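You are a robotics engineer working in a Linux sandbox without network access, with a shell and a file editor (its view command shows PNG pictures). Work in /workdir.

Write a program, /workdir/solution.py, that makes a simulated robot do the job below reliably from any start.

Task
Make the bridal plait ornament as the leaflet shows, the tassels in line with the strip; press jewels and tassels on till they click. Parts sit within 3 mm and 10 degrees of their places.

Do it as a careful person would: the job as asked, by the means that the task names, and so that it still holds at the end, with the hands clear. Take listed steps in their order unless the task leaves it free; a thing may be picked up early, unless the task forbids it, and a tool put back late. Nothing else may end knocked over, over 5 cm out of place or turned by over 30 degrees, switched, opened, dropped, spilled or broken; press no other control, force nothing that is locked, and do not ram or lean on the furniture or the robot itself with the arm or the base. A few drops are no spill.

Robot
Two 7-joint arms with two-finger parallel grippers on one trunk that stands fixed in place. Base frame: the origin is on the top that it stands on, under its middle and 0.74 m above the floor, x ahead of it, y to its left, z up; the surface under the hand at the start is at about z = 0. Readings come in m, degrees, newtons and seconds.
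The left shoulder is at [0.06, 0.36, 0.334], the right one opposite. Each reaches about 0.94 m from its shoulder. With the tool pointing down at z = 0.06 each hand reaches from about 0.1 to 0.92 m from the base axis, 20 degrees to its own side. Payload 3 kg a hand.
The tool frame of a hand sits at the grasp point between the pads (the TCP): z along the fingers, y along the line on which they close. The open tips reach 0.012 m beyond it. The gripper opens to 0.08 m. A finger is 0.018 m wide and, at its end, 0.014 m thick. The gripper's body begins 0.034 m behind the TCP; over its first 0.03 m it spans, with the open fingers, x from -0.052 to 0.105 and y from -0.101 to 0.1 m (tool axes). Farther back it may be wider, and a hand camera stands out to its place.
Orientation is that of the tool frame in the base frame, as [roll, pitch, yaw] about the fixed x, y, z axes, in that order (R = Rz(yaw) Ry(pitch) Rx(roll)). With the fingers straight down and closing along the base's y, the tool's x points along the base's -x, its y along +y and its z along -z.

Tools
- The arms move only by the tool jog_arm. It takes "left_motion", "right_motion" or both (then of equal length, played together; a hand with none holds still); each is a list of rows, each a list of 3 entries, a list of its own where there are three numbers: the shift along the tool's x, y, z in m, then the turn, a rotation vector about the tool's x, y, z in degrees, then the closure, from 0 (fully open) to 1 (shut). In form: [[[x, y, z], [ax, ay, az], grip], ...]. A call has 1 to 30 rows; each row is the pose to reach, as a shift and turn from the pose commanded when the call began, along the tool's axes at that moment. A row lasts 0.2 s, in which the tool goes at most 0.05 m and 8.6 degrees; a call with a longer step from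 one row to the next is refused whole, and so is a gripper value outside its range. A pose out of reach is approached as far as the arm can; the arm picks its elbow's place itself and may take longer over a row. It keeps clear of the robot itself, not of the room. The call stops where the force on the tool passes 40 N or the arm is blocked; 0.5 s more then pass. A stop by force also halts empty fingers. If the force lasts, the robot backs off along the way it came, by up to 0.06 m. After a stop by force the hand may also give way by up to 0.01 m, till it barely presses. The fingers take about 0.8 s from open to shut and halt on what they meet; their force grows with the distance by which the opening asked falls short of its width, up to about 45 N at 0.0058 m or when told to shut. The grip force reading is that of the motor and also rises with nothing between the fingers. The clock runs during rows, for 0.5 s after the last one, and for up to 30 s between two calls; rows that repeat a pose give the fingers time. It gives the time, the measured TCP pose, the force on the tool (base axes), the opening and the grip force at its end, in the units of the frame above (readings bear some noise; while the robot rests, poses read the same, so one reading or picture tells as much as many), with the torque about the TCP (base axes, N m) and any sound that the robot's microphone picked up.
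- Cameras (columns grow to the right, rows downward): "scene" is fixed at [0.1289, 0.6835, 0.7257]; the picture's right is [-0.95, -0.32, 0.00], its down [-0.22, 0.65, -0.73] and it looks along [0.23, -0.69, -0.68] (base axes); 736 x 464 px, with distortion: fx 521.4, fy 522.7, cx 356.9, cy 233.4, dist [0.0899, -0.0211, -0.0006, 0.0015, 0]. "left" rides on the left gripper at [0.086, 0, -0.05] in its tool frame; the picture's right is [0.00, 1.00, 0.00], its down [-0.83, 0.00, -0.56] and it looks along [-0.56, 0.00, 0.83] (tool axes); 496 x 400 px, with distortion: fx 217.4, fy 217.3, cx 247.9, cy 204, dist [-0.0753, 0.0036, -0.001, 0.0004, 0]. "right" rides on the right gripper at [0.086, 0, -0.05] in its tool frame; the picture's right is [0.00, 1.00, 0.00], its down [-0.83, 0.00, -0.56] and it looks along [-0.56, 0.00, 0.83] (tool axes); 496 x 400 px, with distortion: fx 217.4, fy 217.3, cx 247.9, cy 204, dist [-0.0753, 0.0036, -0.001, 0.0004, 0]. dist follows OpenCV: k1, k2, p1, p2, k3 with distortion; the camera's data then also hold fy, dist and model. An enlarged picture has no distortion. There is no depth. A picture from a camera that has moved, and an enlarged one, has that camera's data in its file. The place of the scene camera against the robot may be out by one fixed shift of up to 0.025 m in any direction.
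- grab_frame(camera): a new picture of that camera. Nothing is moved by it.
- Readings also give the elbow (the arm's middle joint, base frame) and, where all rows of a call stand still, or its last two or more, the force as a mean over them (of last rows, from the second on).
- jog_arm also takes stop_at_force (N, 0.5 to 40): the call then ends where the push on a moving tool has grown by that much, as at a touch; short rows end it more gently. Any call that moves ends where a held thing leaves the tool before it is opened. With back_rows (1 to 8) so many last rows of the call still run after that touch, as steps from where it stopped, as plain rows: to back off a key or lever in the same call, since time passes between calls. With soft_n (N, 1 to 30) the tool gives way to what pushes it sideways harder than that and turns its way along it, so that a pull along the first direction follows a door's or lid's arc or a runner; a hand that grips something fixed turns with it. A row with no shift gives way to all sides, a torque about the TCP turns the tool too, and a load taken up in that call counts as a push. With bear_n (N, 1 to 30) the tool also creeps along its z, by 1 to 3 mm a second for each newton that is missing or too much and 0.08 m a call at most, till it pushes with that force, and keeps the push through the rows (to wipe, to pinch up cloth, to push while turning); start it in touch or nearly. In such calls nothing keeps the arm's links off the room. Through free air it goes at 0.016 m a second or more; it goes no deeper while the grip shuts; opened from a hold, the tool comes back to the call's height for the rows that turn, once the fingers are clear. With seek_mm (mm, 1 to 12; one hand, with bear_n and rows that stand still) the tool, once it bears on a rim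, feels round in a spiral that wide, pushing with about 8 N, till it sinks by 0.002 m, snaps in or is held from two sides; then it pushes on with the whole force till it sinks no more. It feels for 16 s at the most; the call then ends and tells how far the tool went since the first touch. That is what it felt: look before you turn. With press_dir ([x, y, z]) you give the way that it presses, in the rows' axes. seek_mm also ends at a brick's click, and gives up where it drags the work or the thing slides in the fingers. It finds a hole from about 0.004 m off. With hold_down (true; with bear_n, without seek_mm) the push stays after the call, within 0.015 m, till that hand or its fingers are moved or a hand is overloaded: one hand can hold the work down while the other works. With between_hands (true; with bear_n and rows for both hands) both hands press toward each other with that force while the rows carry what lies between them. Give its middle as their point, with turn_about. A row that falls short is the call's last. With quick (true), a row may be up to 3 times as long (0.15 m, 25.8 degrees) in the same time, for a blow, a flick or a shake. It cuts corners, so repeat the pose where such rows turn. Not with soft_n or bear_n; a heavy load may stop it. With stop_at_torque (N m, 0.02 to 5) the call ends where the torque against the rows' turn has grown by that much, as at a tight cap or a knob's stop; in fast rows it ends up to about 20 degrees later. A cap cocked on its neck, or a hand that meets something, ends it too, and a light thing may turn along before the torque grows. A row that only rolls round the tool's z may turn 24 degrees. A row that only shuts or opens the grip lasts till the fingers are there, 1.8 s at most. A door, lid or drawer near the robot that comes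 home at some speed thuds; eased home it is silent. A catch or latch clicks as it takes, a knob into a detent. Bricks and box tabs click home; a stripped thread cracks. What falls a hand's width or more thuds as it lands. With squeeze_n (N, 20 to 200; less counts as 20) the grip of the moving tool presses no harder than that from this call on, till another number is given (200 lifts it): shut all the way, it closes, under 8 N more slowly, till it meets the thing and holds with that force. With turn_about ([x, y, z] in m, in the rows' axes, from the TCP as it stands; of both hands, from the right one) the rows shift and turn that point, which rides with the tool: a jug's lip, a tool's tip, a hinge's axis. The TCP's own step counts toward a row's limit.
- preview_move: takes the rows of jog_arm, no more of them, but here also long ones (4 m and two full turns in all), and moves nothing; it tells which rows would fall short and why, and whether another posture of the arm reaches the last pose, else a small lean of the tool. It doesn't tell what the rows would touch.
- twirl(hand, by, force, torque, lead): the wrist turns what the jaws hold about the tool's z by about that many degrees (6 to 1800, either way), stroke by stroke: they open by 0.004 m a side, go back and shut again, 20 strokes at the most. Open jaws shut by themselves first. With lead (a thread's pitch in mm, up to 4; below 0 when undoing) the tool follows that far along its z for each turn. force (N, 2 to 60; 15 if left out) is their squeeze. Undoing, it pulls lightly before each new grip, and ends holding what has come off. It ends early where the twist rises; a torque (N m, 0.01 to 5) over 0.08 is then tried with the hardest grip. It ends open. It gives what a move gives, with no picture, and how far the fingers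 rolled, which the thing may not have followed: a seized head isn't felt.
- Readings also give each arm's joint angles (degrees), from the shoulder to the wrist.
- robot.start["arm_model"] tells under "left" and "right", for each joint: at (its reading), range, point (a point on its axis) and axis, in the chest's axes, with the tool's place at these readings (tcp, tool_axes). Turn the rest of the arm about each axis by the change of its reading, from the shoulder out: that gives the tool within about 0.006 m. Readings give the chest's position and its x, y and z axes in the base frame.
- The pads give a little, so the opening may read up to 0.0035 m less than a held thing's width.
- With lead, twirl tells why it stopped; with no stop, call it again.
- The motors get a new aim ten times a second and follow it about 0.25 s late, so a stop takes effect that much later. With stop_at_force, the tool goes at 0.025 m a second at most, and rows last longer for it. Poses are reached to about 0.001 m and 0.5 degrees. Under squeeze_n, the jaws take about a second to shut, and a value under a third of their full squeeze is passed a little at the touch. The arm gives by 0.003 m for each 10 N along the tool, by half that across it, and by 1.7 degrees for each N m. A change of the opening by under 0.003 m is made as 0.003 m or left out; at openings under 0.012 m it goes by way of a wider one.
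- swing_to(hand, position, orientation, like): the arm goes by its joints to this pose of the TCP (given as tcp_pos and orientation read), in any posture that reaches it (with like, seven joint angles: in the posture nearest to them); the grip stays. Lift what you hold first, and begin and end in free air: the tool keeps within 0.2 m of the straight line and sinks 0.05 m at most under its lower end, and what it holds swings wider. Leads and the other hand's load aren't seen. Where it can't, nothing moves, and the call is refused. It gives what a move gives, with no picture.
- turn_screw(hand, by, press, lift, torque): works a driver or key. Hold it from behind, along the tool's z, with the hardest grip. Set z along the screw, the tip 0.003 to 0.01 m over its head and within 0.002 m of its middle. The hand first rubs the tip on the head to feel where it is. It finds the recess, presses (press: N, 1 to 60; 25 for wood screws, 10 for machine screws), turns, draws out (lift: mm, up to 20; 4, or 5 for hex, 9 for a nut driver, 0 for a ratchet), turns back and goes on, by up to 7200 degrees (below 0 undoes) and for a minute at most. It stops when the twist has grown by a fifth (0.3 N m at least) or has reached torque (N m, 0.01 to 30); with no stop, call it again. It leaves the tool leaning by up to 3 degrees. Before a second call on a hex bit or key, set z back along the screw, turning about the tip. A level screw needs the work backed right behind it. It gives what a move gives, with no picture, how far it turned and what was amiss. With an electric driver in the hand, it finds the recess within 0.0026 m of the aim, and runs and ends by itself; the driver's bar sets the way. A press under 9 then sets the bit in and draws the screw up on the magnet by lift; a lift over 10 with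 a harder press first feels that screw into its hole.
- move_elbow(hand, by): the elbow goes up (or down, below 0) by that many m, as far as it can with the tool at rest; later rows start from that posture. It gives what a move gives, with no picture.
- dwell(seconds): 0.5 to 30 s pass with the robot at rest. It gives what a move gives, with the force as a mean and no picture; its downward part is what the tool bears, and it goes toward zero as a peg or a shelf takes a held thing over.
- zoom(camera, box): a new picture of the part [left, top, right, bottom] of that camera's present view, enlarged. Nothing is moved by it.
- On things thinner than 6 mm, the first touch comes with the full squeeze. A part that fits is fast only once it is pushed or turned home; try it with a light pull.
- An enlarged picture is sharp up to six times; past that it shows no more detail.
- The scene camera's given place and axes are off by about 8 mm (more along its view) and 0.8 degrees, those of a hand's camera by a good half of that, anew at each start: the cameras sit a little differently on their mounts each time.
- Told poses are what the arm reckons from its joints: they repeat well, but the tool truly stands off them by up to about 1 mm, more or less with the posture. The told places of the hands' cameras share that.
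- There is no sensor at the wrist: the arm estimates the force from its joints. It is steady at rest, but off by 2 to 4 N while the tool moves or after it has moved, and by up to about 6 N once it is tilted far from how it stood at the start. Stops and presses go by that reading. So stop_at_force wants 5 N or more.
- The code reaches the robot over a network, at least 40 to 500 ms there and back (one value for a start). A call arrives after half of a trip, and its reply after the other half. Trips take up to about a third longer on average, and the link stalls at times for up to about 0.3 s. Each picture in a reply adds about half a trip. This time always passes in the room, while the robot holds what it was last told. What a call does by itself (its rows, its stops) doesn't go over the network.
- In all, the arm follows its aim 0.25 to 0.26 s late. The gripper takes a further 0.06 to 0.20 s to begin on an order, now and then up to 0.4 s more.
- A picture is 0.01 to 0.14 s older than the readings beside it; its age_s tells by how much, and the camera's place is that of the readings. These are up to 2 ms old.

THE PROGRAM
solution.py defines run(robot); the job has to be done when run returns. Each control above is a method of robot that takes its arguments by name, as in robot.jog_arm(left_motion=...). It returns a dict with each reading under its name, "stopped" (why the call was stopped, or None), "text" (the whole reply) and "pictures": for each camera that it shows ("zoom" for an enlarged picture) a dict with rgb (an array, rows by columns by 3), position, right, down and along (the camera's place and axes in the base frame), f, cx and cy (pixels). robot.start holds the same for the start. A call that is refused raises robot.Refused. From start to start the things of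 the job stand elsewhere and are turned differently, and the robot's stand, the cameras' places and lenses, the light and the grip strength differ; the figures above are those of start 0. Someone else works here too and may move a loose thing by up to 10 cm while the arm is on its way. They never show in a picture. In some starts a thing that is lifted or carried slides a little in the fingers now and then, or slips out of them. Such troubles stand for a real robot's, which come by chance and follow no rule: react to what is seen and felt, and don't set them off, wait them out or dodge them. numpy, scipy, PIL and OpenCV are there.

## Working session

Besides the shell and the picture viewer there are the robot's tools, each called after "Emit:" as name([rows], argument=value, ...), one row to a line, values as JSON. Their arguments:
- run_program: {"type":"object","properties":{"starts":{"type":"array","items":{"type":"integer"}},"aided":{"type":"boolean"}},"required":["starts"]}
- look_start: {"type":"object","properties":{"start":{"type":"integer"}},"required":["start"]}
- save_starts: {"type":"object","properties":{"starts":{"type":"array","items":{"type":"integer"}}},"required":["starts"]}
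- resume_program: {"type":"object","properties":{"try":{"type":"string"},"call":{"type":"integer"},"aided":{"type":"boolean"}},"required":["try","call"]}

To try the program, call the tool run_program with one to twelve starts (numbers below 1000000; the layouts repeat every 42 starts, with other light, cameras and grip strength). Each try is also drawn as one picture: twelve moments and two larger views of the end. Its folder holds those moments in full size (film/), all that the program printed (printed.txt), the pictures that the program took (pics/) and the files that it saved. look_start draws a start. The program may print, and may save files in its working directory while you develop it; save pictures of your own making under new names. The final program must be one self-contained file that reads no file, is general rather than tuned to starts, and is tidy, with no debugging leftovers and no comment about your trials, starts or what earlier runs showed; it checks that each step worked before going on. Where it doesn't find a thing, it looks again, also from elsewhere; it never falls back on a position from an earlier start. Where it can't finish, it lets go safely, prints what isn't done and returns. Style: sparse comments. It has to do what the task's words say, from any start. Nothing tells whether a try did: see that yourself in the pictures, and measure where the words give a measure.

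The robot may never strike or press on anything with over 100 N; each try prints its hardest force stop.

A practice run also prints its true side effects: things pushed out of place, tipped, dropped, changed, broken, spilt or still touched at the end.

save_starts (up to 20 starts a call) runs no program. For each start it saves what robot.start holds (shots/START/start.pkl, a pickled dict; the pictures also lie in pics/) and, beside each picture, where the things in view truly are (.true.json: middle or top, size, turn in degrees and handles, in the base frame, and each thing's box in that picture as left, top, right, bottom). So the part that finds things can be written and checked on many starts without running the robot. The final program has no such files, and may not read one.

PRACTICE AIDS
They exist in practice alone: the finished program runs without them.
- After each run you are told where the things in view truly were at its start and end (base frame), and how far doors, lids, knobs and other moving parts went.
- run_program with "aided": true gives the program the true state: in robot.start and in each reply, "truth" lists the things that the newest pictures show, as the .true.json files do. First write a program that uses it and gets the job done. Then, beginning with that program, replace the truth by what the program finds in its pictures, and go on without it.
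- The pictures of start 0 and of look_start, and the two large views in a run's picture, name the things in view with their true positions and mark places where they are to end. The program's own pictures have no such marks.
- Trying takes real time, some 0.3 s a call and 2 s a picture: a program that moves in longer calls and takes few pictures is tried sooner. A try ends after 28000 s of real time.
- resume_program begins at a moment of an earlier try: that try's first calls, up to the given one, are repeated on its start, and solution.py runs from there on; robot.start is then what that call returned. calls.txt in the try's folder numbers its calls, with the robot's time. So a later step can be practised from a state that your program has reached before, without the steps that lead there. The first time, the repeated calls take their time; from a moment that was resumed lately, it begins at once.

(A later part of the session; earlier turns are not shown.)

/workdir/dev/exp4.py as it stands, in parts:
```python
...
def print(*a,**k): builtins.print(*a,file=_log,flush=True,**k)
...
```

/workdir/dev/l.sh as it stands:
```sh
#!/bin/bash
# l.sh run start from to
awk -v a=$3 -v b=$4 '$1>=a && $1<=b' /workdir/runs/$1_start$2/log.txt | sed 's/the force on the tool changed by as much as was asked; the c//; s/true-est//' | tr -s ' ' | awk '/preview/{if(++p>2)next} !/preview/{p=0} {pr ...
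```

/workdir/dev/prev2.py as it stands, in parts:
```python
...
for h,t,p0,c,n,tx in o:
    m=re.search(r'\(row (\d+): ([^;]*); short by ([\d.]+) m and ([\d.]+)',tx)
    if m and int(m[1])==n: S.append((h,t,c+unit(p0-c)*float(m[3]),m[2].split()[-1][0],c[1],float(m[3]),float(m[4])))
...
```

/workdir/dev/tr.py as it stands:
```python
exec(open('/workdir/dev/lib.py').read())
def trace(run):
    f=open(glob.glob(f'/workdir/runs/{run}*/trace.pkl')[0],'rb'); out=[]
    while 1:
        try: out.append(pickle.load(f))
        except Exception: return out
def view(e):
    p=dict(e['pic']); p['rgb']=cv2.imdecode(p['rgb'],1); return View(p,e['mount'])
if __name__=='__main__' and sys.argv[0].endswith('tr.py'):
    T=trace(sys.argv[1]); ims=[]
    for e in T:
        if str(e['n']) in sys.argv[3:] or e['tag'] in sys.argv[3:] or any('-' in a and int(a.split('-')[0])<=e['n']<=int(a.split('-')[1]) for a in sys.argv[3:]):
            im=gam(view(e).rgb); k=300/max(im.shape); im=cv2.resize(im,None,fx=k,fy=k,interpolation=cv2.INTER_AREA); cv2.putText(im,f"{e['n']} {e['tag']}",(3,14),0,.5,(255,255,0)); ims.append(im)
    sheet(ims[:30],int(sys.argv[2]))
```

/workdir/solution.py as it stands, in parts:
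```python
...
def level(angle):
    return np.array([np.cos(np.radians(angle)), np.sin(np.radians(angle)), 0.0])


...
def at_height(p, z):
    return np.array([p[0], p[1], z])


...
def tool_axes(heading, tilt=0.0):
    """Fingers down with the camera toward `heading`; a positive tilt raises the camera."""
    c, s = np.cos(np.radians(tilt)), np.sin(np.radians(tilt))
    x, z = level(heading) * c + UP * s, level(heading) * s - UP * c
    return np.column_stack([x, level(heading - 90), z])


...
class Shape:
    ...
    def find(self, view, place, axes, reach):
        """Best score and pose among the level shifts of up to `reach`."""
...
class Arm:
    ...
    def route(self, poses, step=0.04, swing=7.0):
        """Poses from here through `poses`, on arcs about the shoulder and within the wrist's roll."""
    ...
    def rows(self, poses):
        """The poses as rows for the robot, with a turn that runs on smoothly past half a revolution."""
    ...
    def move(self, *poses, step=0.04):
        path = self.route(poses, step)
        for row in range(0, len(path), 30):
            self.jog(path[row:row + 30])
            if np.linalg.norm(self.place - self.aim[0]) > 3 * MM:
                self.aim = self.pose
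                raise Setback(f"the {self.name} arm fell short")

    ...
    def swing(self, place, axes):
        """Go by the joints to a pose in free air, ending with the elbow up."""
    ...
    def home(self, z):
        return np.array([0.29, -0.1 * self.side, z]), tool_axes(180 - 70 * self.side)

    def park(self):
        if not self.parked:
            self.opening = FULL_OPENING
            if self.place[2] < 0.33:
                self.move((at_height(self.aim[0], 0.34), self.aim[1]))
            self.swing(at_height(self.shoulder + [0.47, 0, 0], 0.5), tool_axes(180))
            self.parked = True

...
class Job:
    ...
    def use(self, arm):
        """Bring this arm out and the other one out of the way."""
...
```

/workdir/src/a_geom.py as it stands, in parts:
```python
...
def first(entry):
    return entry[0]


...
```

```bash
cd /workdir && for s in 10 16 23; do echo "--- $s"; grep -m1 stock runs/027_start$s/log.txt | cut -c1-330; n=$(grep -m1 Hemmed runs/027_start$s/log.txt | awk '{print $1}'); dev/l.sh 027 $s $((n-22)) $((n+1)); done
```

```text
--- 10
 91  114 stock ww(450,-84)1.28 wp(451,257)1.20 ww(451,86)1.16 wo(451,343)1.09 ww(449,2)1.08 jN(184,-132)1.00 wo(451,171)0.99 tN(231,252)0.97 tN(304,260)0.97 tN(252,91)0.97 jr(379,-253)0.96 jg(266,-252)0.91 jr(197,177)0.84 jr(212,12)0.76 jg(178,305)0.70
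303 468 stop [353. 79.6 46.5] [-0.5, 0.3, 3.2]
304 470 heard snap
304 470 stop [352.7 79.9 45. ] [-2.3, 0.4, 6.6]
304 470 release [352.7 79.9 45. ] h75 t0 j[ 41. 16. 2. 154. -4. 10. -58.]
306 474 == green jewel on stud 3 (real 558 cpu 37)
317 493 loc r green [174.9 306.3 0. ] lean 0 yaw -18 | [ 0.1 -0.3 -0.2] tilt 0 yaw -108.0
318 493 preview row 11 (row 11: the arm would meet the robot's body; short by 0.046 m and 0.0 degrees; no clear posture reaches the last pose from here; it d
319 493 preview row 10, 11 (row 10: the arm would meet the robot's body; short by 0.019 m and 0.0 degrees; no clear posture reaches the last pose from here; 
325 493 SETBACK Hemmed no way to take the jewel | [ 0.1 -0.3 -0.2] tilt 0 yaw -108.0
--- 16
 92   83 stock ww(399,-134)1.23 wp(398,207)1.23 ww(398,37)1.14 wo(398,292)1.12 ww(399,-48)1.05 wo(398,122)0.99 tN(128,-41)0.99 tN(304,228)0.95 tN(184,324)0.95 jr(231,-289)0.93 jg(150,47)0.92 jr(118,-256)0.90 jN(179,-353)0.84 jg(128,-90)0.84 jr(238,231)0.81
328 392 loc l red [ 232.5 -286.8 12. ] lean 0 yaw 4 | [-0.5 -0.2 -0.2] tilt 0 yaw 124.0
332 403 loc l red [ 232.4 -286.9 12. ] lean 0 yaw 5 | [-0.4 -0.1 -0.2] tilt 0 yaw 124.0
332 403 take 1.2 w20 [ 232.5 -286.8 25.7] h45 t0 -> FIT [303.7 -74.3 44.5] h75 t0
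336 410 width 19.8 held [-0.1 0. 13.8] pitch -0.1 yaw 41 j[ 59. 43. 17. 98. -18. 42. -49.]
339 413 pin 32.413872414237815 origin [302.5 -38.9]
341 415 slide(tool) [ 0.3 -0.6 -0.7] tilt 0/0 yaw 154.0
342 418 stop [303. -74.9 46.1] [-2.7, 1.4, 0.7]
343 420 heard snap
343 420 stop [302.8 -74.5 44.9] [-2.4, 1.3, 2.5]
343 420 release [302.8 -74.5 44.9] h75 t0 j[ 49. 25. 10. 136. -12. 20. -35.]
345 423 == green jewel on stud 5 (real 555 cpu 37)
350 430 loc l None [ 172.9 -357. 10.1] lean 92 yaw -55 | [-1.3 -0.7 0.1] tilt 90 yaw 132.0
350 430 SETBACK Hemmed no way to take the jewel | [-1.3 -0.7 0.1] tilt 90 yaw 132.0
--- 23
 88   75 stock ww(448,-233)1.24 wp(450,109)1.23 ww(447,-62)1.15 wo(449,194)1.14 ww(447,-148)1.05 tN(186,190)0.97 tN(342,119)0.97 jg(430,-364)0.96 tN(188,45)0.95 jr(289,-178)0.89 jg(166,-351)0.87 jr(187,-125)0.86 jr(249,-126)0.83 jg(180,-61)0.82 wo(449,24)0.71
466 512 loc l red [ 288.8 -177.3 12. ] lean 0 yaw -14 | [ 1.2 -0.7 -0.2] tilt 0 yaw 76.0
467 512 take 0.8 w20 [ 288.8 -177.3 25.7] h315 t0 -> FIT [ 352.9 -171.8 44.5] h315 t0
471 520 width 19.7 held [ 0. 0. 13.6] pitch -0.0 yaw -31 j[ 47. 32. 20. 119. -19. 32. -145.]
474 522 pin 34.31191360997537 origin [ 353.3 -136.5]
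476 524 slide(tool) [ 1.1 -1.1 -0.4] tilt 0/0 yaw 76.0
477 526 stop [ 352.7 -172.3 48.5] [-2.2, -1.8, 0.3]
478 529 stop [ 352.7 -172.2 45.7] [-1.7, -1.5, 1.9]
479 532 heard snap
479 532 stop [ 352.5 -172.2 44.5] [-1.1, 0.8, 1.1]
479 532 release [ 352.5 -172.2 44.5] h315 t0 j[ 44. 38. 17. 113. -20. 32. -150.]
481 535 == green jewel on stud 5 (real 724 cpu 82)
482 535 preview row 5, 6 (row 5: the arm is stretched; short by 0.029 m and 37.0 degrees; another posture of the arm reaches the last pose)
488 548 loc l green [ 167.5 -347.2 0. ] lean 0 yaw -12 | [ 0.5 -0.8 -0.2] tilt 0 yaw 108.0
488 548 SETBACK Hemmed no way to take the jewel | [ 0.5 -0.8 -0.2] tilt 0 yaw 108.0
```

```bash
cd /workdir && cat mk.sh && cat > dev/exp6.py <<'E'

def run(robot):
    job=Job(robot); arm=job.arms[1]; job.arms[0].park(); job.arm=arm
    out=open('log.txt','w')
    for az in (0,45,-30):
        arm.swing(at_height(arm.shoulder+0.45*level(az),0.34),tool_axes(180+az))
        for tilt in (0,30,42,52,58):
          for dh in (0,25,-25) if tilt==52 else (0,):
            ax=tool_axes(180+az+dh,tilt)
            arm.move((at_height(arm.shoulder+0.40*level(az),0.14),ax))
            rs=np.linspace(0.36,0.08,29)
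            poses=[(at_height(arm.shoulder+r*level(az),0.02),ax) for r in rs]
            t=robot.preview_move(**arm.rows(poses))['text']
            import re
            m=re.search(r'row (\d+):',t)
            print(az,tilt,dh,m and round(rs[int(m.group(1))-1],3),t[t.find('(row'):][:260].replace('\n',' '),file=out,flush=True)
E
cat src/*.py dev/exp6.py > solution.py
```

```text
#!/bin/bash
cd /workdir; cat src/a_geom.py src/b_vision.py src/bb_overview.py src/c_arm.py src/d_room.py src/e_job.py > solution.py
[ "$1" = t ] && cat dev/trace.py >> solution.py
python -m py_compile solution.py && wc -l solution.py
```

Emit:
run_program(starts=[23], aided=true)

```text
start 23: the program crashed; ended at 35 s after 39 calls; force stops 0; side effects: none; picture: runs/028_start23/film.png
truly, at the start (base frame, m): large bud wreath middle [0.448, -0.063, 0.028], turned -90.0 degrees; large bud wreath middle [0.448, 0.192, 0.028], turned -59.0 degrees; medium bud wreath middle [0.448, -0.233, 0.028], turned -28.0 degrees; medium bud wreath middle [0.448, 0.107, 0.028], turned 3.0 degrees; small bud wreath middle [0.448, -0.148, 0.028], turned 34.0 degrees; small bud wreath middle [0.448, 0.022, 0.028], turned 65.0 degrees; jewel middle [0.25, -0.126, 0.019], turned 61.0 degrees; jewel middle [0.168, -0.348, 0.007], turned 108.0 degrees; jewel middle [0.29, -0.178, 0.019], turned 76.0 degrees; jewel middle [0.43, -0.363, 0.019], turned -59.0 degrees; jewel middle [0.189, -0.125, 0.007], turned 36.0 degrees; jewel middle [0.182, -0.061, 0.007], turned 143.0 degrees; tassel middle [0.185, 0.19, 0.01], turned -45.0 degrees; tassel middle [0.188, 0.045, 0.01], turned 26.0 degrees; tassel middle [0.342, 0.119, 0.022], turned 165.0 degrees; plait ornament leaflet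 middle [0.614, -0.103, 0.133], turned -86.0 degrees
truly, at the end (base frame, m): large bud wreath middle [0.448, -0.063, 0.028], turned -90.0 degrees; large bud wreath middle [0.448, 0.192, 0.028], turned -59.0 degrees; medium bud wreath middle [0.448, -0.233, 0.028], turned -28.0 degrees; medium bud wreath middle [0.448, 0.107, 0.028], turned 3.0 degrees; small bud wreath middle [0.448, -0.148, 0.028], turned 34.0 degrees; small bud wreath middle [0.448, 0.022, 0.028], turned 65.0 degrees; jewel middle [0.25, -0.126, 0.019], turned 61.0 degrees; jewel middle [0.168, -0.348, 0.007], turned 108.0 degrees; jewel middle [0.29, -0.178, 0.019], turned 76.0 degrees; jewel middle [0.43, -0.363, 0.019], turned -59.0 degrees; jewel middle [0.189, -0.125, 0.007], turned 36.0 degrees; jewel middle [0.182, -0.061, 0.007], turned 143.0 degrees; tassel middle [0.185, 0.19, 0.01], turned -45.0 degrees; tassel middle [0.188, 0.045, 0.01], turned 26.0 degrees; tassel middle [0.342, 0.119, 0.022], turned 165.0 degrees; plait strip middle [0.353, -0.14, 0.025], turned -90.0 degrees
Traceback (most recent call last):
  File "solution.py", line 1451, in run
    arm.move((at_height(arm.shoulder+0.40*level(az),0.14),ax))
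    ~~~~~~~~^^^^^^^^^^^^^^^^^^^^^^^^^^^^^^^^^^^^^^^^^^^^^^^^^^
  File "solution.py", line 636, in move
    self.jog(path[row:row + 30])
    ~~~~~~~~^^^^^^^^^^^^^^^^^^^^
  File "solution.py", line 626, in jog
    self.check_stop()
    ~~~~~~~~~~~~~~~^^
  File "solution.py", line 631, in check_stop
    raise (Slipped if "left the tool" in self.stopped else Setback)(self.stopped)
<run_path>.Setback: stopped in row 2 (right hand): the arm was blocked; the commanded pose is now the measured one
```

```bash
cd /workdir && cat runs/028_start23/log.txt
```

```text
0 0 0 0.2 (row 17: joint 4, 6 at its end (1 is at the shoulder); short by 0.012 m and 0.0 degrees; no clear posture reaches the last pose from here)
0 30 0 0.16 (row 21: joint 4 at its end (1 is at the shoulder); short by 0.006 m and 0.0 degrees; no clear posture reaches the last pose from here)
0 42 0 0.13 (row 24: the arm would meet the robot's body; short by 0.01 m and 0.0 degrees; no clear posture reaches the last pose from here)
0 52 0 0.11 (row 26: the arm would meet the robot's body; short by 0.013 m and 0.0 degrees; no clear posture reaches the last pose from here; it does with the tool turned by [0.0, 30.0, 0.0] degrees about the base axes)
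0 52 25 0.12 (row 25: the arm would meet the robot's body; short by 0.006 m and 0.0 degrees; no clear posture reaches the last pose from here)
0 52 -25 0.12 (row 25: the arm would meet the robot's body; short by 0.005 m and 0.0 degrees; no clear posture reaches the last pose from here)
0 58 0 0.1 (row 27: the arm would meet the robot's body; short by 0.011 m and 0.0 degrees; no clear posture reaches the last pose from here; it does with the tool turned by [0.0, 30.0, 0.0] degrees about the base axes)
45 0 0 0.21 (row 16: the arm would meet the robot's body; short by 0.004 m and 0.0 degrees; no clear posture reaches the last pose from here)
45 30 0 0.16 (row 21: joint 4 at its end (1 is at the shoulder); short by 0.006 m and 0.0 degrees; no clear posture reaches the last pose from here)
45 42 0 0.14 (row 23: the arm would meet the robot's body; short by 0.004 m and 0.0 degrees; no clear posture reaches the last pose from here)
45 52 0 0.12 (row 25: the arm would meet the robot's body; short by 0.005 m and 0.0 degrees; no clear posture reaches the last pose from here; it does with the tool turned by [-21.0, 21.0, 0.0] degrees about the base axes)
45 52 25 0.12 (row 25: the arm would meet the robot's body; short by 0.009 m and 0.0 degrees; no clear posture reaches the last pose from here)
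45 52 -25 0.12 (row 25: the arm would meet the robot's body; short by 0.009 m and 0.0 degrees; no clear posture reaches the last pose from here)
45 58 0 0.11 (row 26: the arm would meet the robot's body; short by 0.004 m and 0.0 degrees; no clear posture reaches the last pose from here; it does with the tool turned by [-21.0, 21.0, 0.0] degrees about the base axes)
-30 0 0 0.2 (row 17: joint 4, 6 at its end (1 is at the shoulder); short by 0.012 m and 0.0 degrees; no clear posture reaches the last pose from here)
-30 30 0 0.16 (row 21: joint 4 at its end (1 is at the shoulder); short by 0.006 m and 0.0 degrees; no clear posture reaches the last pose from here)
-30 42 0 0.13 (row 24: the arm would meet the robot's body; short by 0.006 m and 0.0 degrees; no clear posture reaches the last pose from here)
```

```bash
cd /workdir && cat dev/lib.py | head -50; ls shots/23 shots/23/pics; python - <<'E'
import json,glob,numpy as np
for s in range(42):
    seen={}
    for f in glob.glob(f'shots/{s}/pics/*.true.json'):
        d=json.load(open(f)); d=d['things'] if isinstance(d,dict) else d
        for t in d:
            c=t.get('centre') or t.get('middle'); seen[(t['name'],tuple(np.round(c,3)))]=t
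    strip=[k[1] for k in seen if 'strip' in k[0]]
    for (n,c),t in seen.items():
        r=min(np.hypot(c[0]-.06,abs(c[1])-.36),np.hypot(c[0],c[1]))
        if r<0.15 and ('jewel' in n or 'tassel' in n): print(s,n,[float(v) for v in c],round(r,3),t.get('tilt'),t.get('yaw'),[float(v) for v in strip[0]] if strip else None)
E
```

```text
import pickle,glob,time,sys
for _f in sorted(glob.glob('/workdir/src/[a-y]*.py')): exec(compile(open(_f).read(),_f,'exec'))
np.set_printoptions(suppress=True,precision=2,linewidth=200)
def datasets():
    for f in sorted(glob.glob('/workdir/runs/0*/data.pkl')): yield int(f.split('start')[1].split('/')[0]),pickle.load(open(f,'rb'))
def sheet(ims,nc,name='/workdir/dev/t.png',sc=1):
    ims=[np.dstack([i]*3) if i.ndim==2 else i for i in ims]
    h=max(i.shape[0] for i in ims); w=max(i.shape[1] for i in ims)
    T=np.zeros(((len(ims)+nc-1)//nc*h,nc*w,3),np.uint8)
    for k,i in enumerate(ims): T[k//nc*h:k//nc*h+i.shape[0],k%nc*w:k%nc*w+i.shape[1]]=i
    cv2.imwrite(name,cv2.resize(T[:,:,::-1],None,fx=sc,fy=sc,interpolation=cv2.INTER_AREA if sc<1 else cv2.INTER_CUBIC))
def overlay(view,shape,p,A,crop=None):
    c,(u,v)=shape.draw(view,p,A); im=(255*(view.rgb/255.)**0.7).astype(np.uint8)
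    L=cv2.warpAffine(c,np.float32([[1,0,u],[0,1,v]]),im.shape[1::-1],flags=cv2.INTER_NEAREST)
    e=(L!=np.roll(L,1,0))|(L!=np.roll(L,1,1)); im[e]=(255,0,255)
    if crop: 
        q=view.project(p); im=cv2.getRectSubPix(im,(crop,crop),(float(round(q[0]))+.5,float(round(q[1]))+.5))
    return im
def closeups(nm):
    M=pickle.load(open('/workdir/dev/mounts.pkl','rb')); out=[]
    for s,D in datasets():
        for t,arm,ps in D['parts']:
            if nm in t['name']: out.append((s,arm,t,[View(p,M[s,arm]) for p in ps],(s,arm) not in ((15,'right'),(25,'right'),(37,'right'),(31,'right'))))
    return out
def gam(im): return (255*(im/255.)**0.7).astype(np.uint8)
shots/23:
pics
start.pkl

shots/23/pics:
000_left.json
000_left.png
000_left.true.json
000_right.json
000_right.png
000_right.true.json
000_scene.json
000_scene.png
000_scene.true.json
2 tassel [0.183, 0.311, 0.01] 0.132 108 -150.0 None
10 jewel [0.175, 0.306, 0.007] 0.127 0 -108.0 None
11 jewel [0.172, 0.282, 0.007] 0.136 0 157.0 None
12 jewel [0.167, 0.268, 0.007] 0.141 0 18.0 None
13 jewel [0.184, -0.324, 0.007] 0.129 180 -15.0 None
16 jewel [0.119, -0.255, 0.007] 0.12 0 56.0 None
16 jewel [0.177, -0.353, 0.01] 0.117 90 132.0 None
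16 tassel [0.184, 0.324, 0.022] 0.129 1 123.0 None
17 tassel [0.162, 0.27, 0.01] 0.136 1 132.0 None
20 jewel [0.206, -0.343, 0.01] 0.147 90 -97.0 None
22 jewel [0.182, -0.414, 0.007] 0.133 0 162.0 None
23 jewel [0.168, -0.348, 0.007] 0.109 0 108.0 None
27 jewel [0.176, -0.415, 0.007] 0.128 0 140.0 None
30 tassel [0.198, 0.352, 0.01] 0.138 1 54.0 None
34 jewel [0.173, -0.282, 0.007] 0.137 0 -159.0 None
36 jewel [0.194, 0.321, 0.007] 0.14 0 -92.0 None
40 tassel [0.188, 0.356, 0.01] 0.128 1 -130.0 None
41 jewel [0.18, -0.274, 0.007] 0.148 0 -123.0 None
```

```bash
cd /workdir && cat > dev/exp6.py <<'E'

def run(robot):
    import re,pickle
    job=Job(robot); L,R=job.arms; R.park(); res={}
    for arm,base,az in ((L,R.shoulder,25),(R,R.shoulder,25)):
        job.use(None) if False else None
        if arm is R: L.park()
        arm.swing(*arm.home(0.34)) if arm is L else arm.swing(at_height(arm.shoulder+0.45*level(az),0.34),tool_axes(180+az))
        for opening in (0.08,0.025):
          arm.opening=opening
          for tilt in (58,52,42,30,15,0,-15,-25,-33):
            if opening<0.05 and tilt not in (58,52,-33): continue
            if arm is R and tilt<30: continue
            for dh in (0,15,30,45,60,75,90):
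                ax=tool_axes(180+az-dh if tilt>0 else az+dh,tilt)
                lo,hi=0.07,0.25
                pre=arm.route([(at_height(base+hi*level(az),0.02),ax)],0.2,50)
                rs=np.linspace(hi,lo,19)
                t=robot.preview_move(**arm.rows(pre+[(at_height(base+r*level(az),0.02),ax) for r in rs]))['text']
                m=re.search(r'row (\d+): (.*?); short by ([\d.]+) m',t)
                i=int(m.group(1))-1-len(pre)
                res[arm.name,opening,tilt,dh]=(rs[i]+float(m.group(3)) if i>=0 else np.nan,m.group(2))
    pickle.dump(res,open('res.pkl','wb'))
E
cat src/*.py dev/exp6.py > solution.py
```

```text
(no output)
```

Emit:
run_program(starts=[23], aided=true)

```text
start 23: the program ran to its end; ended at 18 s after 131 calls; force stops 0; side effects: none; picture: runs/029_start23/film.png
truly, at the start (base frame, m): large bud wreath middle [0.448, -0.063, 0.028], turned -90.0 degrees; large bud wreath middle [0.448, 0.192, 0.028], turned -59.0 degrees; medium bud wreath middle [0.448, -0.233, 0.028], turned -28.0 degrees; medium bud wreath middle [0.448, 0.107, 0.028], turned 3.0 degrees; small bud wreath middle [0.448, -0.148, 0.028], turned 34.0 degrees; small bud wreath middle [0.448, 0.022, 0.028], turned 65.0 degrees; jewel middle [0.25, -0.126, 0.019], turned 61.0 degrees; jewel middle [0.168, -0.348, 0.007], turned 108.0 degrees; jewel middle [0.29, -0.178, 0.019], turned 76.0 degrees; jewel middle [0.43, -0.363, 0.019], turned -59.0 degrees; jewel middle [0.189, -0.125, 0.007], turned 36.0 degrees; jewel middle [0.182, -0.061, 0.007], turned 143.0 degrees; tassel middle [0.185, 0.19, 0.01], turned -45.0 degrees; tassel middle [0.188, 0.045, 0.01], turned 26.0 degrees; tassel middle [0.342, 0.119, 0.022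], turned 165.0 degrees; plait ornament leaflet middle [0.614, -0.103, 0.133], turned -86.0 degrees
truly, at the end (base frame, m): large bud wreath middle [0.448, -0.063, 0.028], turned -90.0 degrees; large bud wreath middle [0.448, 0.192, 0.028], turned -59.0 degrees; medium bud wreath middle [0.448, -0.233, 0.028], turned -28.0 degrees; medium bud wreath middle [0.448, 0.107, 0.028], turned 3.0 degrees; small bud wreath middle [0.448, -0.148, 0.028], turned 34.0 degrees; small bud wreath middle [0.448, 0.022, 0.028], turned 65.0 degrees; jewel middle [0.25, -0.126, 0.019], turned 61.0 degrees; jewel middle [0.168, -0.348, 0.007], turned 108.0 degrees; jewel middle [0.29, -0.178, 0.019], turned 76.0 degrees; jewel middle [0.43, -0.363, 0.019], turned -59.0 degrees; jewel middle [0.189, -0.125, 0.007], turned 36.0 degrees; jewel middle [0.182, -0.061, 0.007], turned 143.0 degrees; tassel middle [0.185, 0.19, 0.01], turned -45.0 degrees; tassel middle [0.188, 0.045, 0.01], turned 26.0 degrees; tassel middle [0.342, 0.119, 0.022], turned 165.0 degrees; plait ornament leaflet middle [0.614, -0.103, 0.133], turned -86.0 degrees
```

```bash
cd /workdir && python - <<'E'
import pickle
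r=pickle.load(open('runs/029_start23/res.pkl','rb'))
ks=list(dict.fromkeys(k[:3] for k in r))
for k in ks: print(k,' '.join(f"{r[k+(d,)][0]*1000:4.0f}{'' if 'body' in r[k+(d,)][1] else '*'}" for d in (0,15,30,45,60,75,90)))
print({v[1] for v in r.values()})
E
```

```text
('left', 0.08, 58)  112  115  118  nan*  nan*  nan*  nan*
('left', 0.08, 52)  124  126  128  131  nan*  nan*  nan*
('left', 0.08, 42)  142  144  142  139  155  nan*  nan*
('left', 0.08, 30)  164  165  160  150  165  189  203
('left', 0.08, 15)  191  191  181  161  178  196  205
('left', 0.08, 0)  156  159  155  170  192  204  207
('left', 0.08, -15)  142  145  145  156  181  199  206
('left', 0.08, -25)  132  135  136  146  174  195  204
('left', 0.08, -33)  123  126  129  140  168  191  204
('left', 0.025, 58)  112  115  118  nan*  nan*  nan*  nan*
('left', 0.025, 52)  124  126  128  131  nan*  nan*  nan*
('left', 0.025, -33)  123  126  129  140  168  191  204
('right', 0.08, 58)  114  115  117  131  146  175  199
('right', 0.08, 52)  125  126  127  132  149  179  200
('right', 0.08, 42)  142  145  144  139  157  184  201
('right', 0.08, 30)  166*  165*  164  150  166*  191  204
('right', 0.025, 58)  114  115  117  131  146  175  199
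('right', 0.025, 52)  125  126  127  132  149  179  200
{"the arm would meet the robot's body", 'the arm is stretched', 'joint 4 at its end (1 is at the shoulder)'}
```

```bash
cd /workdir
cat dev/loc.py; dev/l.sh 027 23 88 135; sed -n 1,148p src/b_vision.py
```

```text
exec(open('/workdir/dev/tr.py').read())
def kind_of(e): return min((k for k in (JEWEL,TASSEL,SMALL,MEDIUM,LARGE) if k.name==e['part'][0]),key=lambda k:abs(k.shape.radius-e['part'][1]))
def job_for(e):
    J=Job.__new__(Job); J.room=Room([]); J.room.origin,J.room.heading=e['strip']; J.room.tall=np.zeros(GRID,np.float32); J.room.refresh(); return J
def pairs(run):
    T=trace(run)
    return [(a,b) for a,b in zip(T,T[1:]) if a['tag']==b['tag']=='inspect' and b['n']==a['n']+2]
def relocate(es):
    e=es[0]; k=kind_of(e); J=job_for(e); P=Part(k,None,e['part'][2]+e['part'][3]@k.shape.middle,e['part'][3],1); G=[]
    for x in es: J.arm=SimpleNamespace(look=lambda *a:view(x)); G.append(J.glance(P))
    try: J.locate(P,G,k.rests); lost=''
    except Lost: lost='LOST'
    return P,G,lost
if sys.argv[0].endswith('loc.py'):
    ims=[]
    for run in sys.argv[1].split(','):
      for es in pairs(run):
        e=es[0]
        if e['part'][0]!=sys.argv[2] or (sys.argv[3:] and str(e['n']) not in sys.argv[3:]): continue
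        t0=time.time(); P,G,lost=relocate(es)
        t=min((t for t in e['truth'] if P.kind.name in t['name']),key=lambda t:np.linalg.norm(t['centre']-P.middle),default=dict(centre=np.zeros(3),tilt=0))
        print(run,e['n'],lost,((t['centre']-P.middle)*1000).round(1),f"lean {lean(P.axes):.0f}/{t['tilt']}",[round(float(P.kind.shape.likeness(g[2],P.place,P.axes)),2) for g in G],f"{time.time()-t0:.1f}s")
        for g in G:
            im=overlay(g[0],P.kind.shape,P.place,P.axes); k=300/max(im.shape); ims.append(cv2.resize(im,None,fx=k,fy=k,interpolation=cv2.INTER_AREA))
            if len(sys.argv)>3: ims.append(cv2.resize(np.uint8(np.clip(g[2].evidence[...,[BODY,TINT,HOLE]]*100+128,0,255)),ims[-1].shape[1::-1]))
    sheet(ims[:24],4 if len(sys.argv)>3 else 6)
 88 75 cal right [ 5.9 -0.6 0.1 -0.3 0.2 0. ] [ 352.9 -139.9 0. ] 90.22
 88 75 stock ww(448,-233)1.24 wp(450,109)1.23 ww(447,-62)1.15 wo(449,194)1.14 ww(447,-148)1.05 tN(186,190)0.97 tN(342,119)0.97 jg(430,-364)0.96 tN(188,45)0.95 jr(289,-178)0.89 jg(166,-351)0.
 88 75 == orange wreath on stud 1 (real 86 cpu 12)
 94 92 SETBACK Lost the wreath is not where it was | [-1.3 -2.1 -0. ] tilt 0 yaw 65.0
100 95 stock ww(448,-233)1.24 wp(450,109)1.23 ww(447,-62)1.15 wo(449,194)1.14 ww(447,-148)1.05 tN(186,190)0.97 tN(342,119)0.97 jg(430,-364)0.96 tN(188,45)0.95 jr(289,-178)0.89 jg(166,-351)0.
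105 102 SETBACK Lost the wreath is not where it was | [-0.5 -0.1 0. ] tilt 0 yaw 65.0
111 106 stock ww(448,-233)1.24 wp(450,109)1.23 ww(447,-62)1.15 wo(449,194)1.14 ww(447,-148)1.05 tN(186,190)0.97 tN(342,119)0.97 jg(430,-364)0.96 tN(188,45)0.95 jr(289,-178)0.89 jg(166,-351)0
116 113 SETBACK Lost the wreath is not where it was | [-0.4 -0. 0. ] tilt 0 yaw 65.0
122 116 stock ww(448,-233)1.24 wp(450,109)1.23 ww(447,-62)1.15 wo(449,194)1.14 ww(447,-148)1.05 tN(186,190)0.97 tN(342,119)0.97 jg(430,-364)0.96 tN(188,45)0.95 jr(289,-178)0.89 jg(166,-351)0
127 123 SETBACK Lost the wreath is not where it was | [-0.4 -0. 0. ] tilt 0 yaw 65.0
133 127 stock ww(448,-233)1.24 wp(450,109)1.23 ww(447,-62)1.15 wo(449,194)1.14 ww(447,-148)1.05 tN(186,190)0.97 tN(342,119)0.97 jg(430,-364)0.96 tN(188,45)0.95 jr(289,-178)0.89 jg(166,-351)0

# ---------------------------------------------------------------- colours

BODY, WHITE, BLACK, HOLE, FLAT, TINT = range(1, 7)


def ramp(value, low, high):
    return np.float32(np.clip((value - low) / (high - low), 0, 1))


def morph(image, operation, size):
    return cv2.morphologyEx(image, operation, np.ones((int(size) | 1,) * 2, np.uint8))


def colours(rgb, zoom):
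    """Maps, from 0 to 1, of the colours that tell the parts from the wood and the board; `zoom` is in px/mm."""
    r, g, b = np.moveaxis(np.log(cv2.GaussianBlur(np.float32(rgb), (0, 0), 0.8) + 4), 2, 0)
    warm, yellow, light = r - g, g - b, np.maximum.reduce([r, g, b])
    shade = np.percentile(light, 55) - light
    woody = (warm > 0.12) & (warm < 0.55) & (yellow > 0.22) & (yellow < 0.7) & (shade < 0.8)
    tone = [np.median(warm[woody]), np.median(yellow[woody])] if woody.mean() > 0.08 else [0.32, 0.45]
    pale = ramp(np.hypot(warm - 0.15 * tone[0], yellow - 0.1 * tone[1]) / np.hypot(*tone), 0.65, 0.45)
    slope = sum(np.hypot(*np.gradient(cv2.GaussianBlur(layer, (0, 0), 0.2 * zoom))) for layer in (g, warm))
    seen = SimpleNamespace(
        pale=pale,
        white=pale * ramp(shade, 0.9, 0.6),
        black=ramp(shade, 0.7, 1.0) * ramp(np.hypot(warm, yellow), 0.6, 0.4),
        blue=ramp(-yellow, 0.1, 0.25) * ramp(-warm, 0.2, 0.4),
        red=ramp(warm - np.maximum(yellow, 0), 0.45, 0.7),
        orange=ramp(warm, 0.5, 0.7) * ramp(yellow, 0.7, 1.0),
        green=ramp(-warm, 0.35, 0.6) * ramp(yellow, 0.1, 0.3),
        stem=ramp(-warm, 0.15, 0.4) * ramp(r - b, -0.1, 0.2),
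        bud=ramp(warm, -0.45, -0.2),
        gold=ramp(yellow - tone[1], 0.18, 0.36),
        brass=ramp(2 * warm + yellow, -0.8, 0.4) * ramp(yellow, 0.3, 0.6),
        pit=ramp(morph(r, cv2.MORPH_BLACKHAT, 8 * zoom), 0.15, 0.5),
        rough=ramp(cv2.GaussianBlur(slope * zoom, (0, 0), 0.5 * zoom), 0.08, 0.3))
    olive = (1 - seen.blue) * (1 - pale) * ramp(tone[0] * np.clip(yellow / tone[1], 0, 1) - warm, 0.15, 0.3)
    seen.pink, seen.metal = seen.red, np.maximum(seen.gold, olive)
    seen.pearl = morph(seen.white, cv2.MORPH_TOPHAT, 7 * zoom)
    seen.body = morph(np.maximum.reduce([seen.black, seen.pearl, seen.red, seen.metal]), cv2.MORPH_CLOSE, zoom)
    return seen


def trinket_evidence(seen):
    body, gem = seen.body, np.maximum(seen.red, seen.green)
    return {BODY: 2 * body - 1 - 0.8 * np.maximum.reduce([seen.pearl, seen.black, gem]),
            WHITE: body + 2 * seen.pearl - 1.5, BLACK: 0.7 * body + 1.3 * seen.black - 1, TINT: body + 2 * gem - 1.5,
            HOLE: 2 * (body + seen.rough - 1), FLAT: 2 * (body - seen.rough)}


def wreath_evidence(seen):
    bud, hole = np.maximum.reduce([seen.pale, seen.orange, seen.pink]), seen.pit * seen.bud
    return {BODY: 2 * bud + seen.stem - 1, TINT: seen.stem + 0.5 * bud,
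            WHITE: 2 * seen.white - hole - 0.5, HOLE: 2 * hole + 0.5 * seen.bud - 0.5}


def stud_evidence(seen):
    return {BODY: 2 * seen.brass - 0.9, TINT: -0.5 * seen.brass}


def appraise(view, evidence, point, *zooms):
    """Copies of the view, at these px/mm, that carry a map of evidence for each label."""
    full = view.scale(point) * MM
    view.seen = colours(view.rgb, full)
    maps = evidence(view.seen)
    for zoom in zooms:
        small, factor = copy.copy(view), min(1, zoom / full)
        layers = [cv2.resize(maps.get(label, 0 * maps[BODY]), None, fx=factor, fy=factor,
                             interpolation=cv2.INTER_AREA) for label in range(TINT + 1)]
        small.evidence = np.dstack(layers)
        small.index = np.arange(layers[0].size, dtype=np.int32).reshape(layers[0].shape) * len(layers)
        small.f, small.centre = view.f * factor, (view.centre + 0.5) * factor - 0.5
        small.pixel_area = unit(point - view.place) @ view.axes[:, 2] / (full * factor) ** 2
        yield small


# ---------------------------------------------------------------- fitting shapes to pictures

ANY = np.eye(6)


def climb(gain, size, step, finest):
    """Pattern search from zero for the top of `gain`."""
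    x, best = np.zeros(size), gain(np.zeros(size))
    for _ in range(60):
        origin = x
        for direction in np.eye(size) * step:
            for trial in (x + direction, x - direction):
                if (value := gain(trial)) > best:
                    x, best = trial, value
                    break
        stride = x - origin
        while stride.any() and (value := gain(x + stride)) > best:
            x, best = x + stride, value
        if not stride.any():
            step /= 2
            if step < finest:
                break
    return x, best


class Shape:
    """Labelled convex pieces, drawn from far to near. A piece may name the point that it is ranked by."""

    def __init__(self, *pieces):
        self.labels, self.pieces = [piece[0] for piece in pieces], [piece[1] for piece in pieces]
        self.points = np.vstack(self.pieces)
        self.ends = np.cumsum([0] + [len(piece) for piece in self.pieces])
        self.ranks = np.array([piece[2] if len(piece) > 2 else piece[1].mean(0) for piece in pieces])
        self.middle = (self.points.min(0) + self.points.max(0)) / 2
        self.radius = np.linalg.norm(self.points - self.middle, axis=1).max()

    def draw(self, view, place, axes):
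        """Label picture of the shape and the pixel of its top left corner."""
        pixels = np.clip(view.project(self.points @ axes.T + place), -600, 1200)
        corner = np.floor(pixels.min(0)).astype(int)
        fixed = np.rint((pixels - corner) * 16).astype(np.int32)
        canvas = np.zeros(fixed.max(0)[::-1] // 16 + 2, np.uint8)
        for i in np.argsort(self.ranks @ ((view.place - place) @ axes), kind="stable"):
            cv2.fillConvexPoly(canvas, cv2.convexHull(fixed[self.ends[i]:self.ends[i + 1]]), self.labels[i], shift=4)
        return canvas, corner

    def overlay(self, view, place, axes):
        canvas, (u, v) = self.draw(view, place, axes)
        return cv2.warpAffine(canvas, np.float32([[1, 0, u], [0, 1, v]]), view.rgb.shape[1::-1],
                              flags=cv2.INTER_NEAREST)

    def score(self, views, place, axes):
        """Area (mm2, mean of the views) where the pictures agree with the shape, less that where they don't."""
        total = 0.0
        for view in views:
            canvas, (u, v) = self.draw(view, place, axes)
            canvas = canvas[max(-v, 0):, max(-u, 0):]
            index = view.index[max(v, 0):, max(u, 0):][:canvas.shape[0], :canvas.shape[1]]
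            total += view.pixel_area * view.evidence.take(index + canvas[:index.shape[0], :index.shape[1]]).sum()
        return total / len(views)

    def likeness(self, view, place, axes):
        return self.score([view], place, axes) / (np.count_nonzero(self.draw(view, place, axes)[0]) * view.pixel_area)

    def find(self, view, place, axes, reach):
        """Best score and pose among the level shifts of up to `reach`."""
        canvas, corner = self.draw(view, place, axes)
        pad = int(reach * view.scale(place)) + 1
        shift = np.float32(np.column_stack([np.eye(2), pad - corner]))
        size = (canvas.shape[1] + 2 * pad, canvas.shape[0] + 2 * pad)
        scores = sum(cv2.matchTemplate(cv2.warpAffine(view.evidence[..., label], shift, size),
```

```bash
cd /workdir && python dev/loc.py 027_start23,027_start15 wreath | cut -c1-100 | awk 'NR<4 || !/LOST/ || NR%5==0'; python dev/loc.py 027_start23,027_start15 wreath 103 208 >/dev/null
```

```text
027_start23 92 LOST [-1.3 -2.1 -0. ] lean 0/0 [0.36, 0.23] 0.7s
027_start23 103 LOST [-0.5 -0.1  0. ] lean 0/0 [0.44, 0.41] 0.7s
027_start23 114 LOST [-0.4 -0.   0. ] lean 0/0 [0.46, 0.31] 0.7s
027_start23 136 LOST [-0.5 -0.   0. ] lean 0/0 [0.4, 0.33] 0.7s
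027_start23 191 LOST [-0.4 -0.   0. ] lean 0/0 [0.38, 0.49] 0.7s
027_start23 246  [ 0.5 -0.6 -0. ] lean 0/0 [0.48, 0.49] 0.7s
027_start23 265  [ 0.5 -0.3 -0. ] lean 0/0 [0.64, 0.54] 0.7s
027_start23 270  [ 0.4 -0.6 -0. ] lean 0/0 [0.88, 0.84] 0.7s
027_start23 290  [ 0.5 -0.5 -0. ] lean 0/0 [0.9, 0.83] 0.7s
027_start23 296  [ 0.6 -0.6 -0. ] lean 0/0 [0.81, 0.74] 0.7s
027_start23 314  [ 0.1  0.4 -0. ] lean 0/0 [0.86, 0.81] 0.8s
027_start23 326  [ 0.9 -0.4 -0. ] lean 0/0 [0.88, 0.86] 0.8s
027_start23 343  [ 1.3 -0.5 -0. ] lean 0/0 [0.89, 0.85] 0.8s
027_start23 348  [ 1.2 -0.4 -0. ] lean 0/0 [0.75, 0.73] 0.8s
027_start23 370  [ 1.1 -0.7 -0. ] lean 0/0 [0.81, 0.77] 0.9s
027_start23 375  [ 1.9 -0.2 -0. ] lean 0/0 [0.83, 0.78] 0.8s
027_start23 398  [ 0.8 -0.5 -0. ] lean 0/0 [0.86, 0.83] 0.8s
027_start15 94  [ 1.3 -0.7 -0. ] lean 0/0 [0.75, 0.71] 0.8s
027_start15 113  [ 0.3 -0.2 -0. ] lean 0/0 [0.86, 0.76] 0.7s
027_start15 118  [ 0.5 -1.8 -0. ] lean 0/0 [0.89, 0.87] 0.7s
027_start15 138  [-0.  -0.2 -0. ] lean 0/0 [0.9, 0.83] 0.7s
027_start15 149  [-0.1 -0.2 -0. ] lean 0/0 [0.83, 0.83] 0.8s
027_start15 168  [ 0.   0.3 -0. ] lean 0/0 [0.86, 0.81] 0.8s
027_start15 173  [-0.2 -0.4 -0. ] lean 0/0 [0.88, 0.84] 0.8s
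027_start15 192  [-0.4 -0.3 -0. ] lean 0/0 [0.9, 0.86] 0.8s
027_start15 197 LOST [-2.4 -0.3 -0. ] lean 0/0 [0.37, 0.51] 0.8s
027_start15 252 LOST [-0.8  0.1  0. ] lean 0/0 [0.44, 0.62] 0.8s
027_start15 296  [-0.  -0.5 -0. ] lean 0/0 [0.5, 0.63] 0.8s
027_start15 320  [-0.4  0.1 -0. ] lean 0/0 [0.79, 0.78] 0.8s
027_start15 325  [-0.1 -0.5 -0. ] lean 0/0 [0.84, 0.82] 0.8s
027_start15 346  [ 0.2 -0.4 -0. ] lean 0/0 [0.86, 0.85] 0.8s
```

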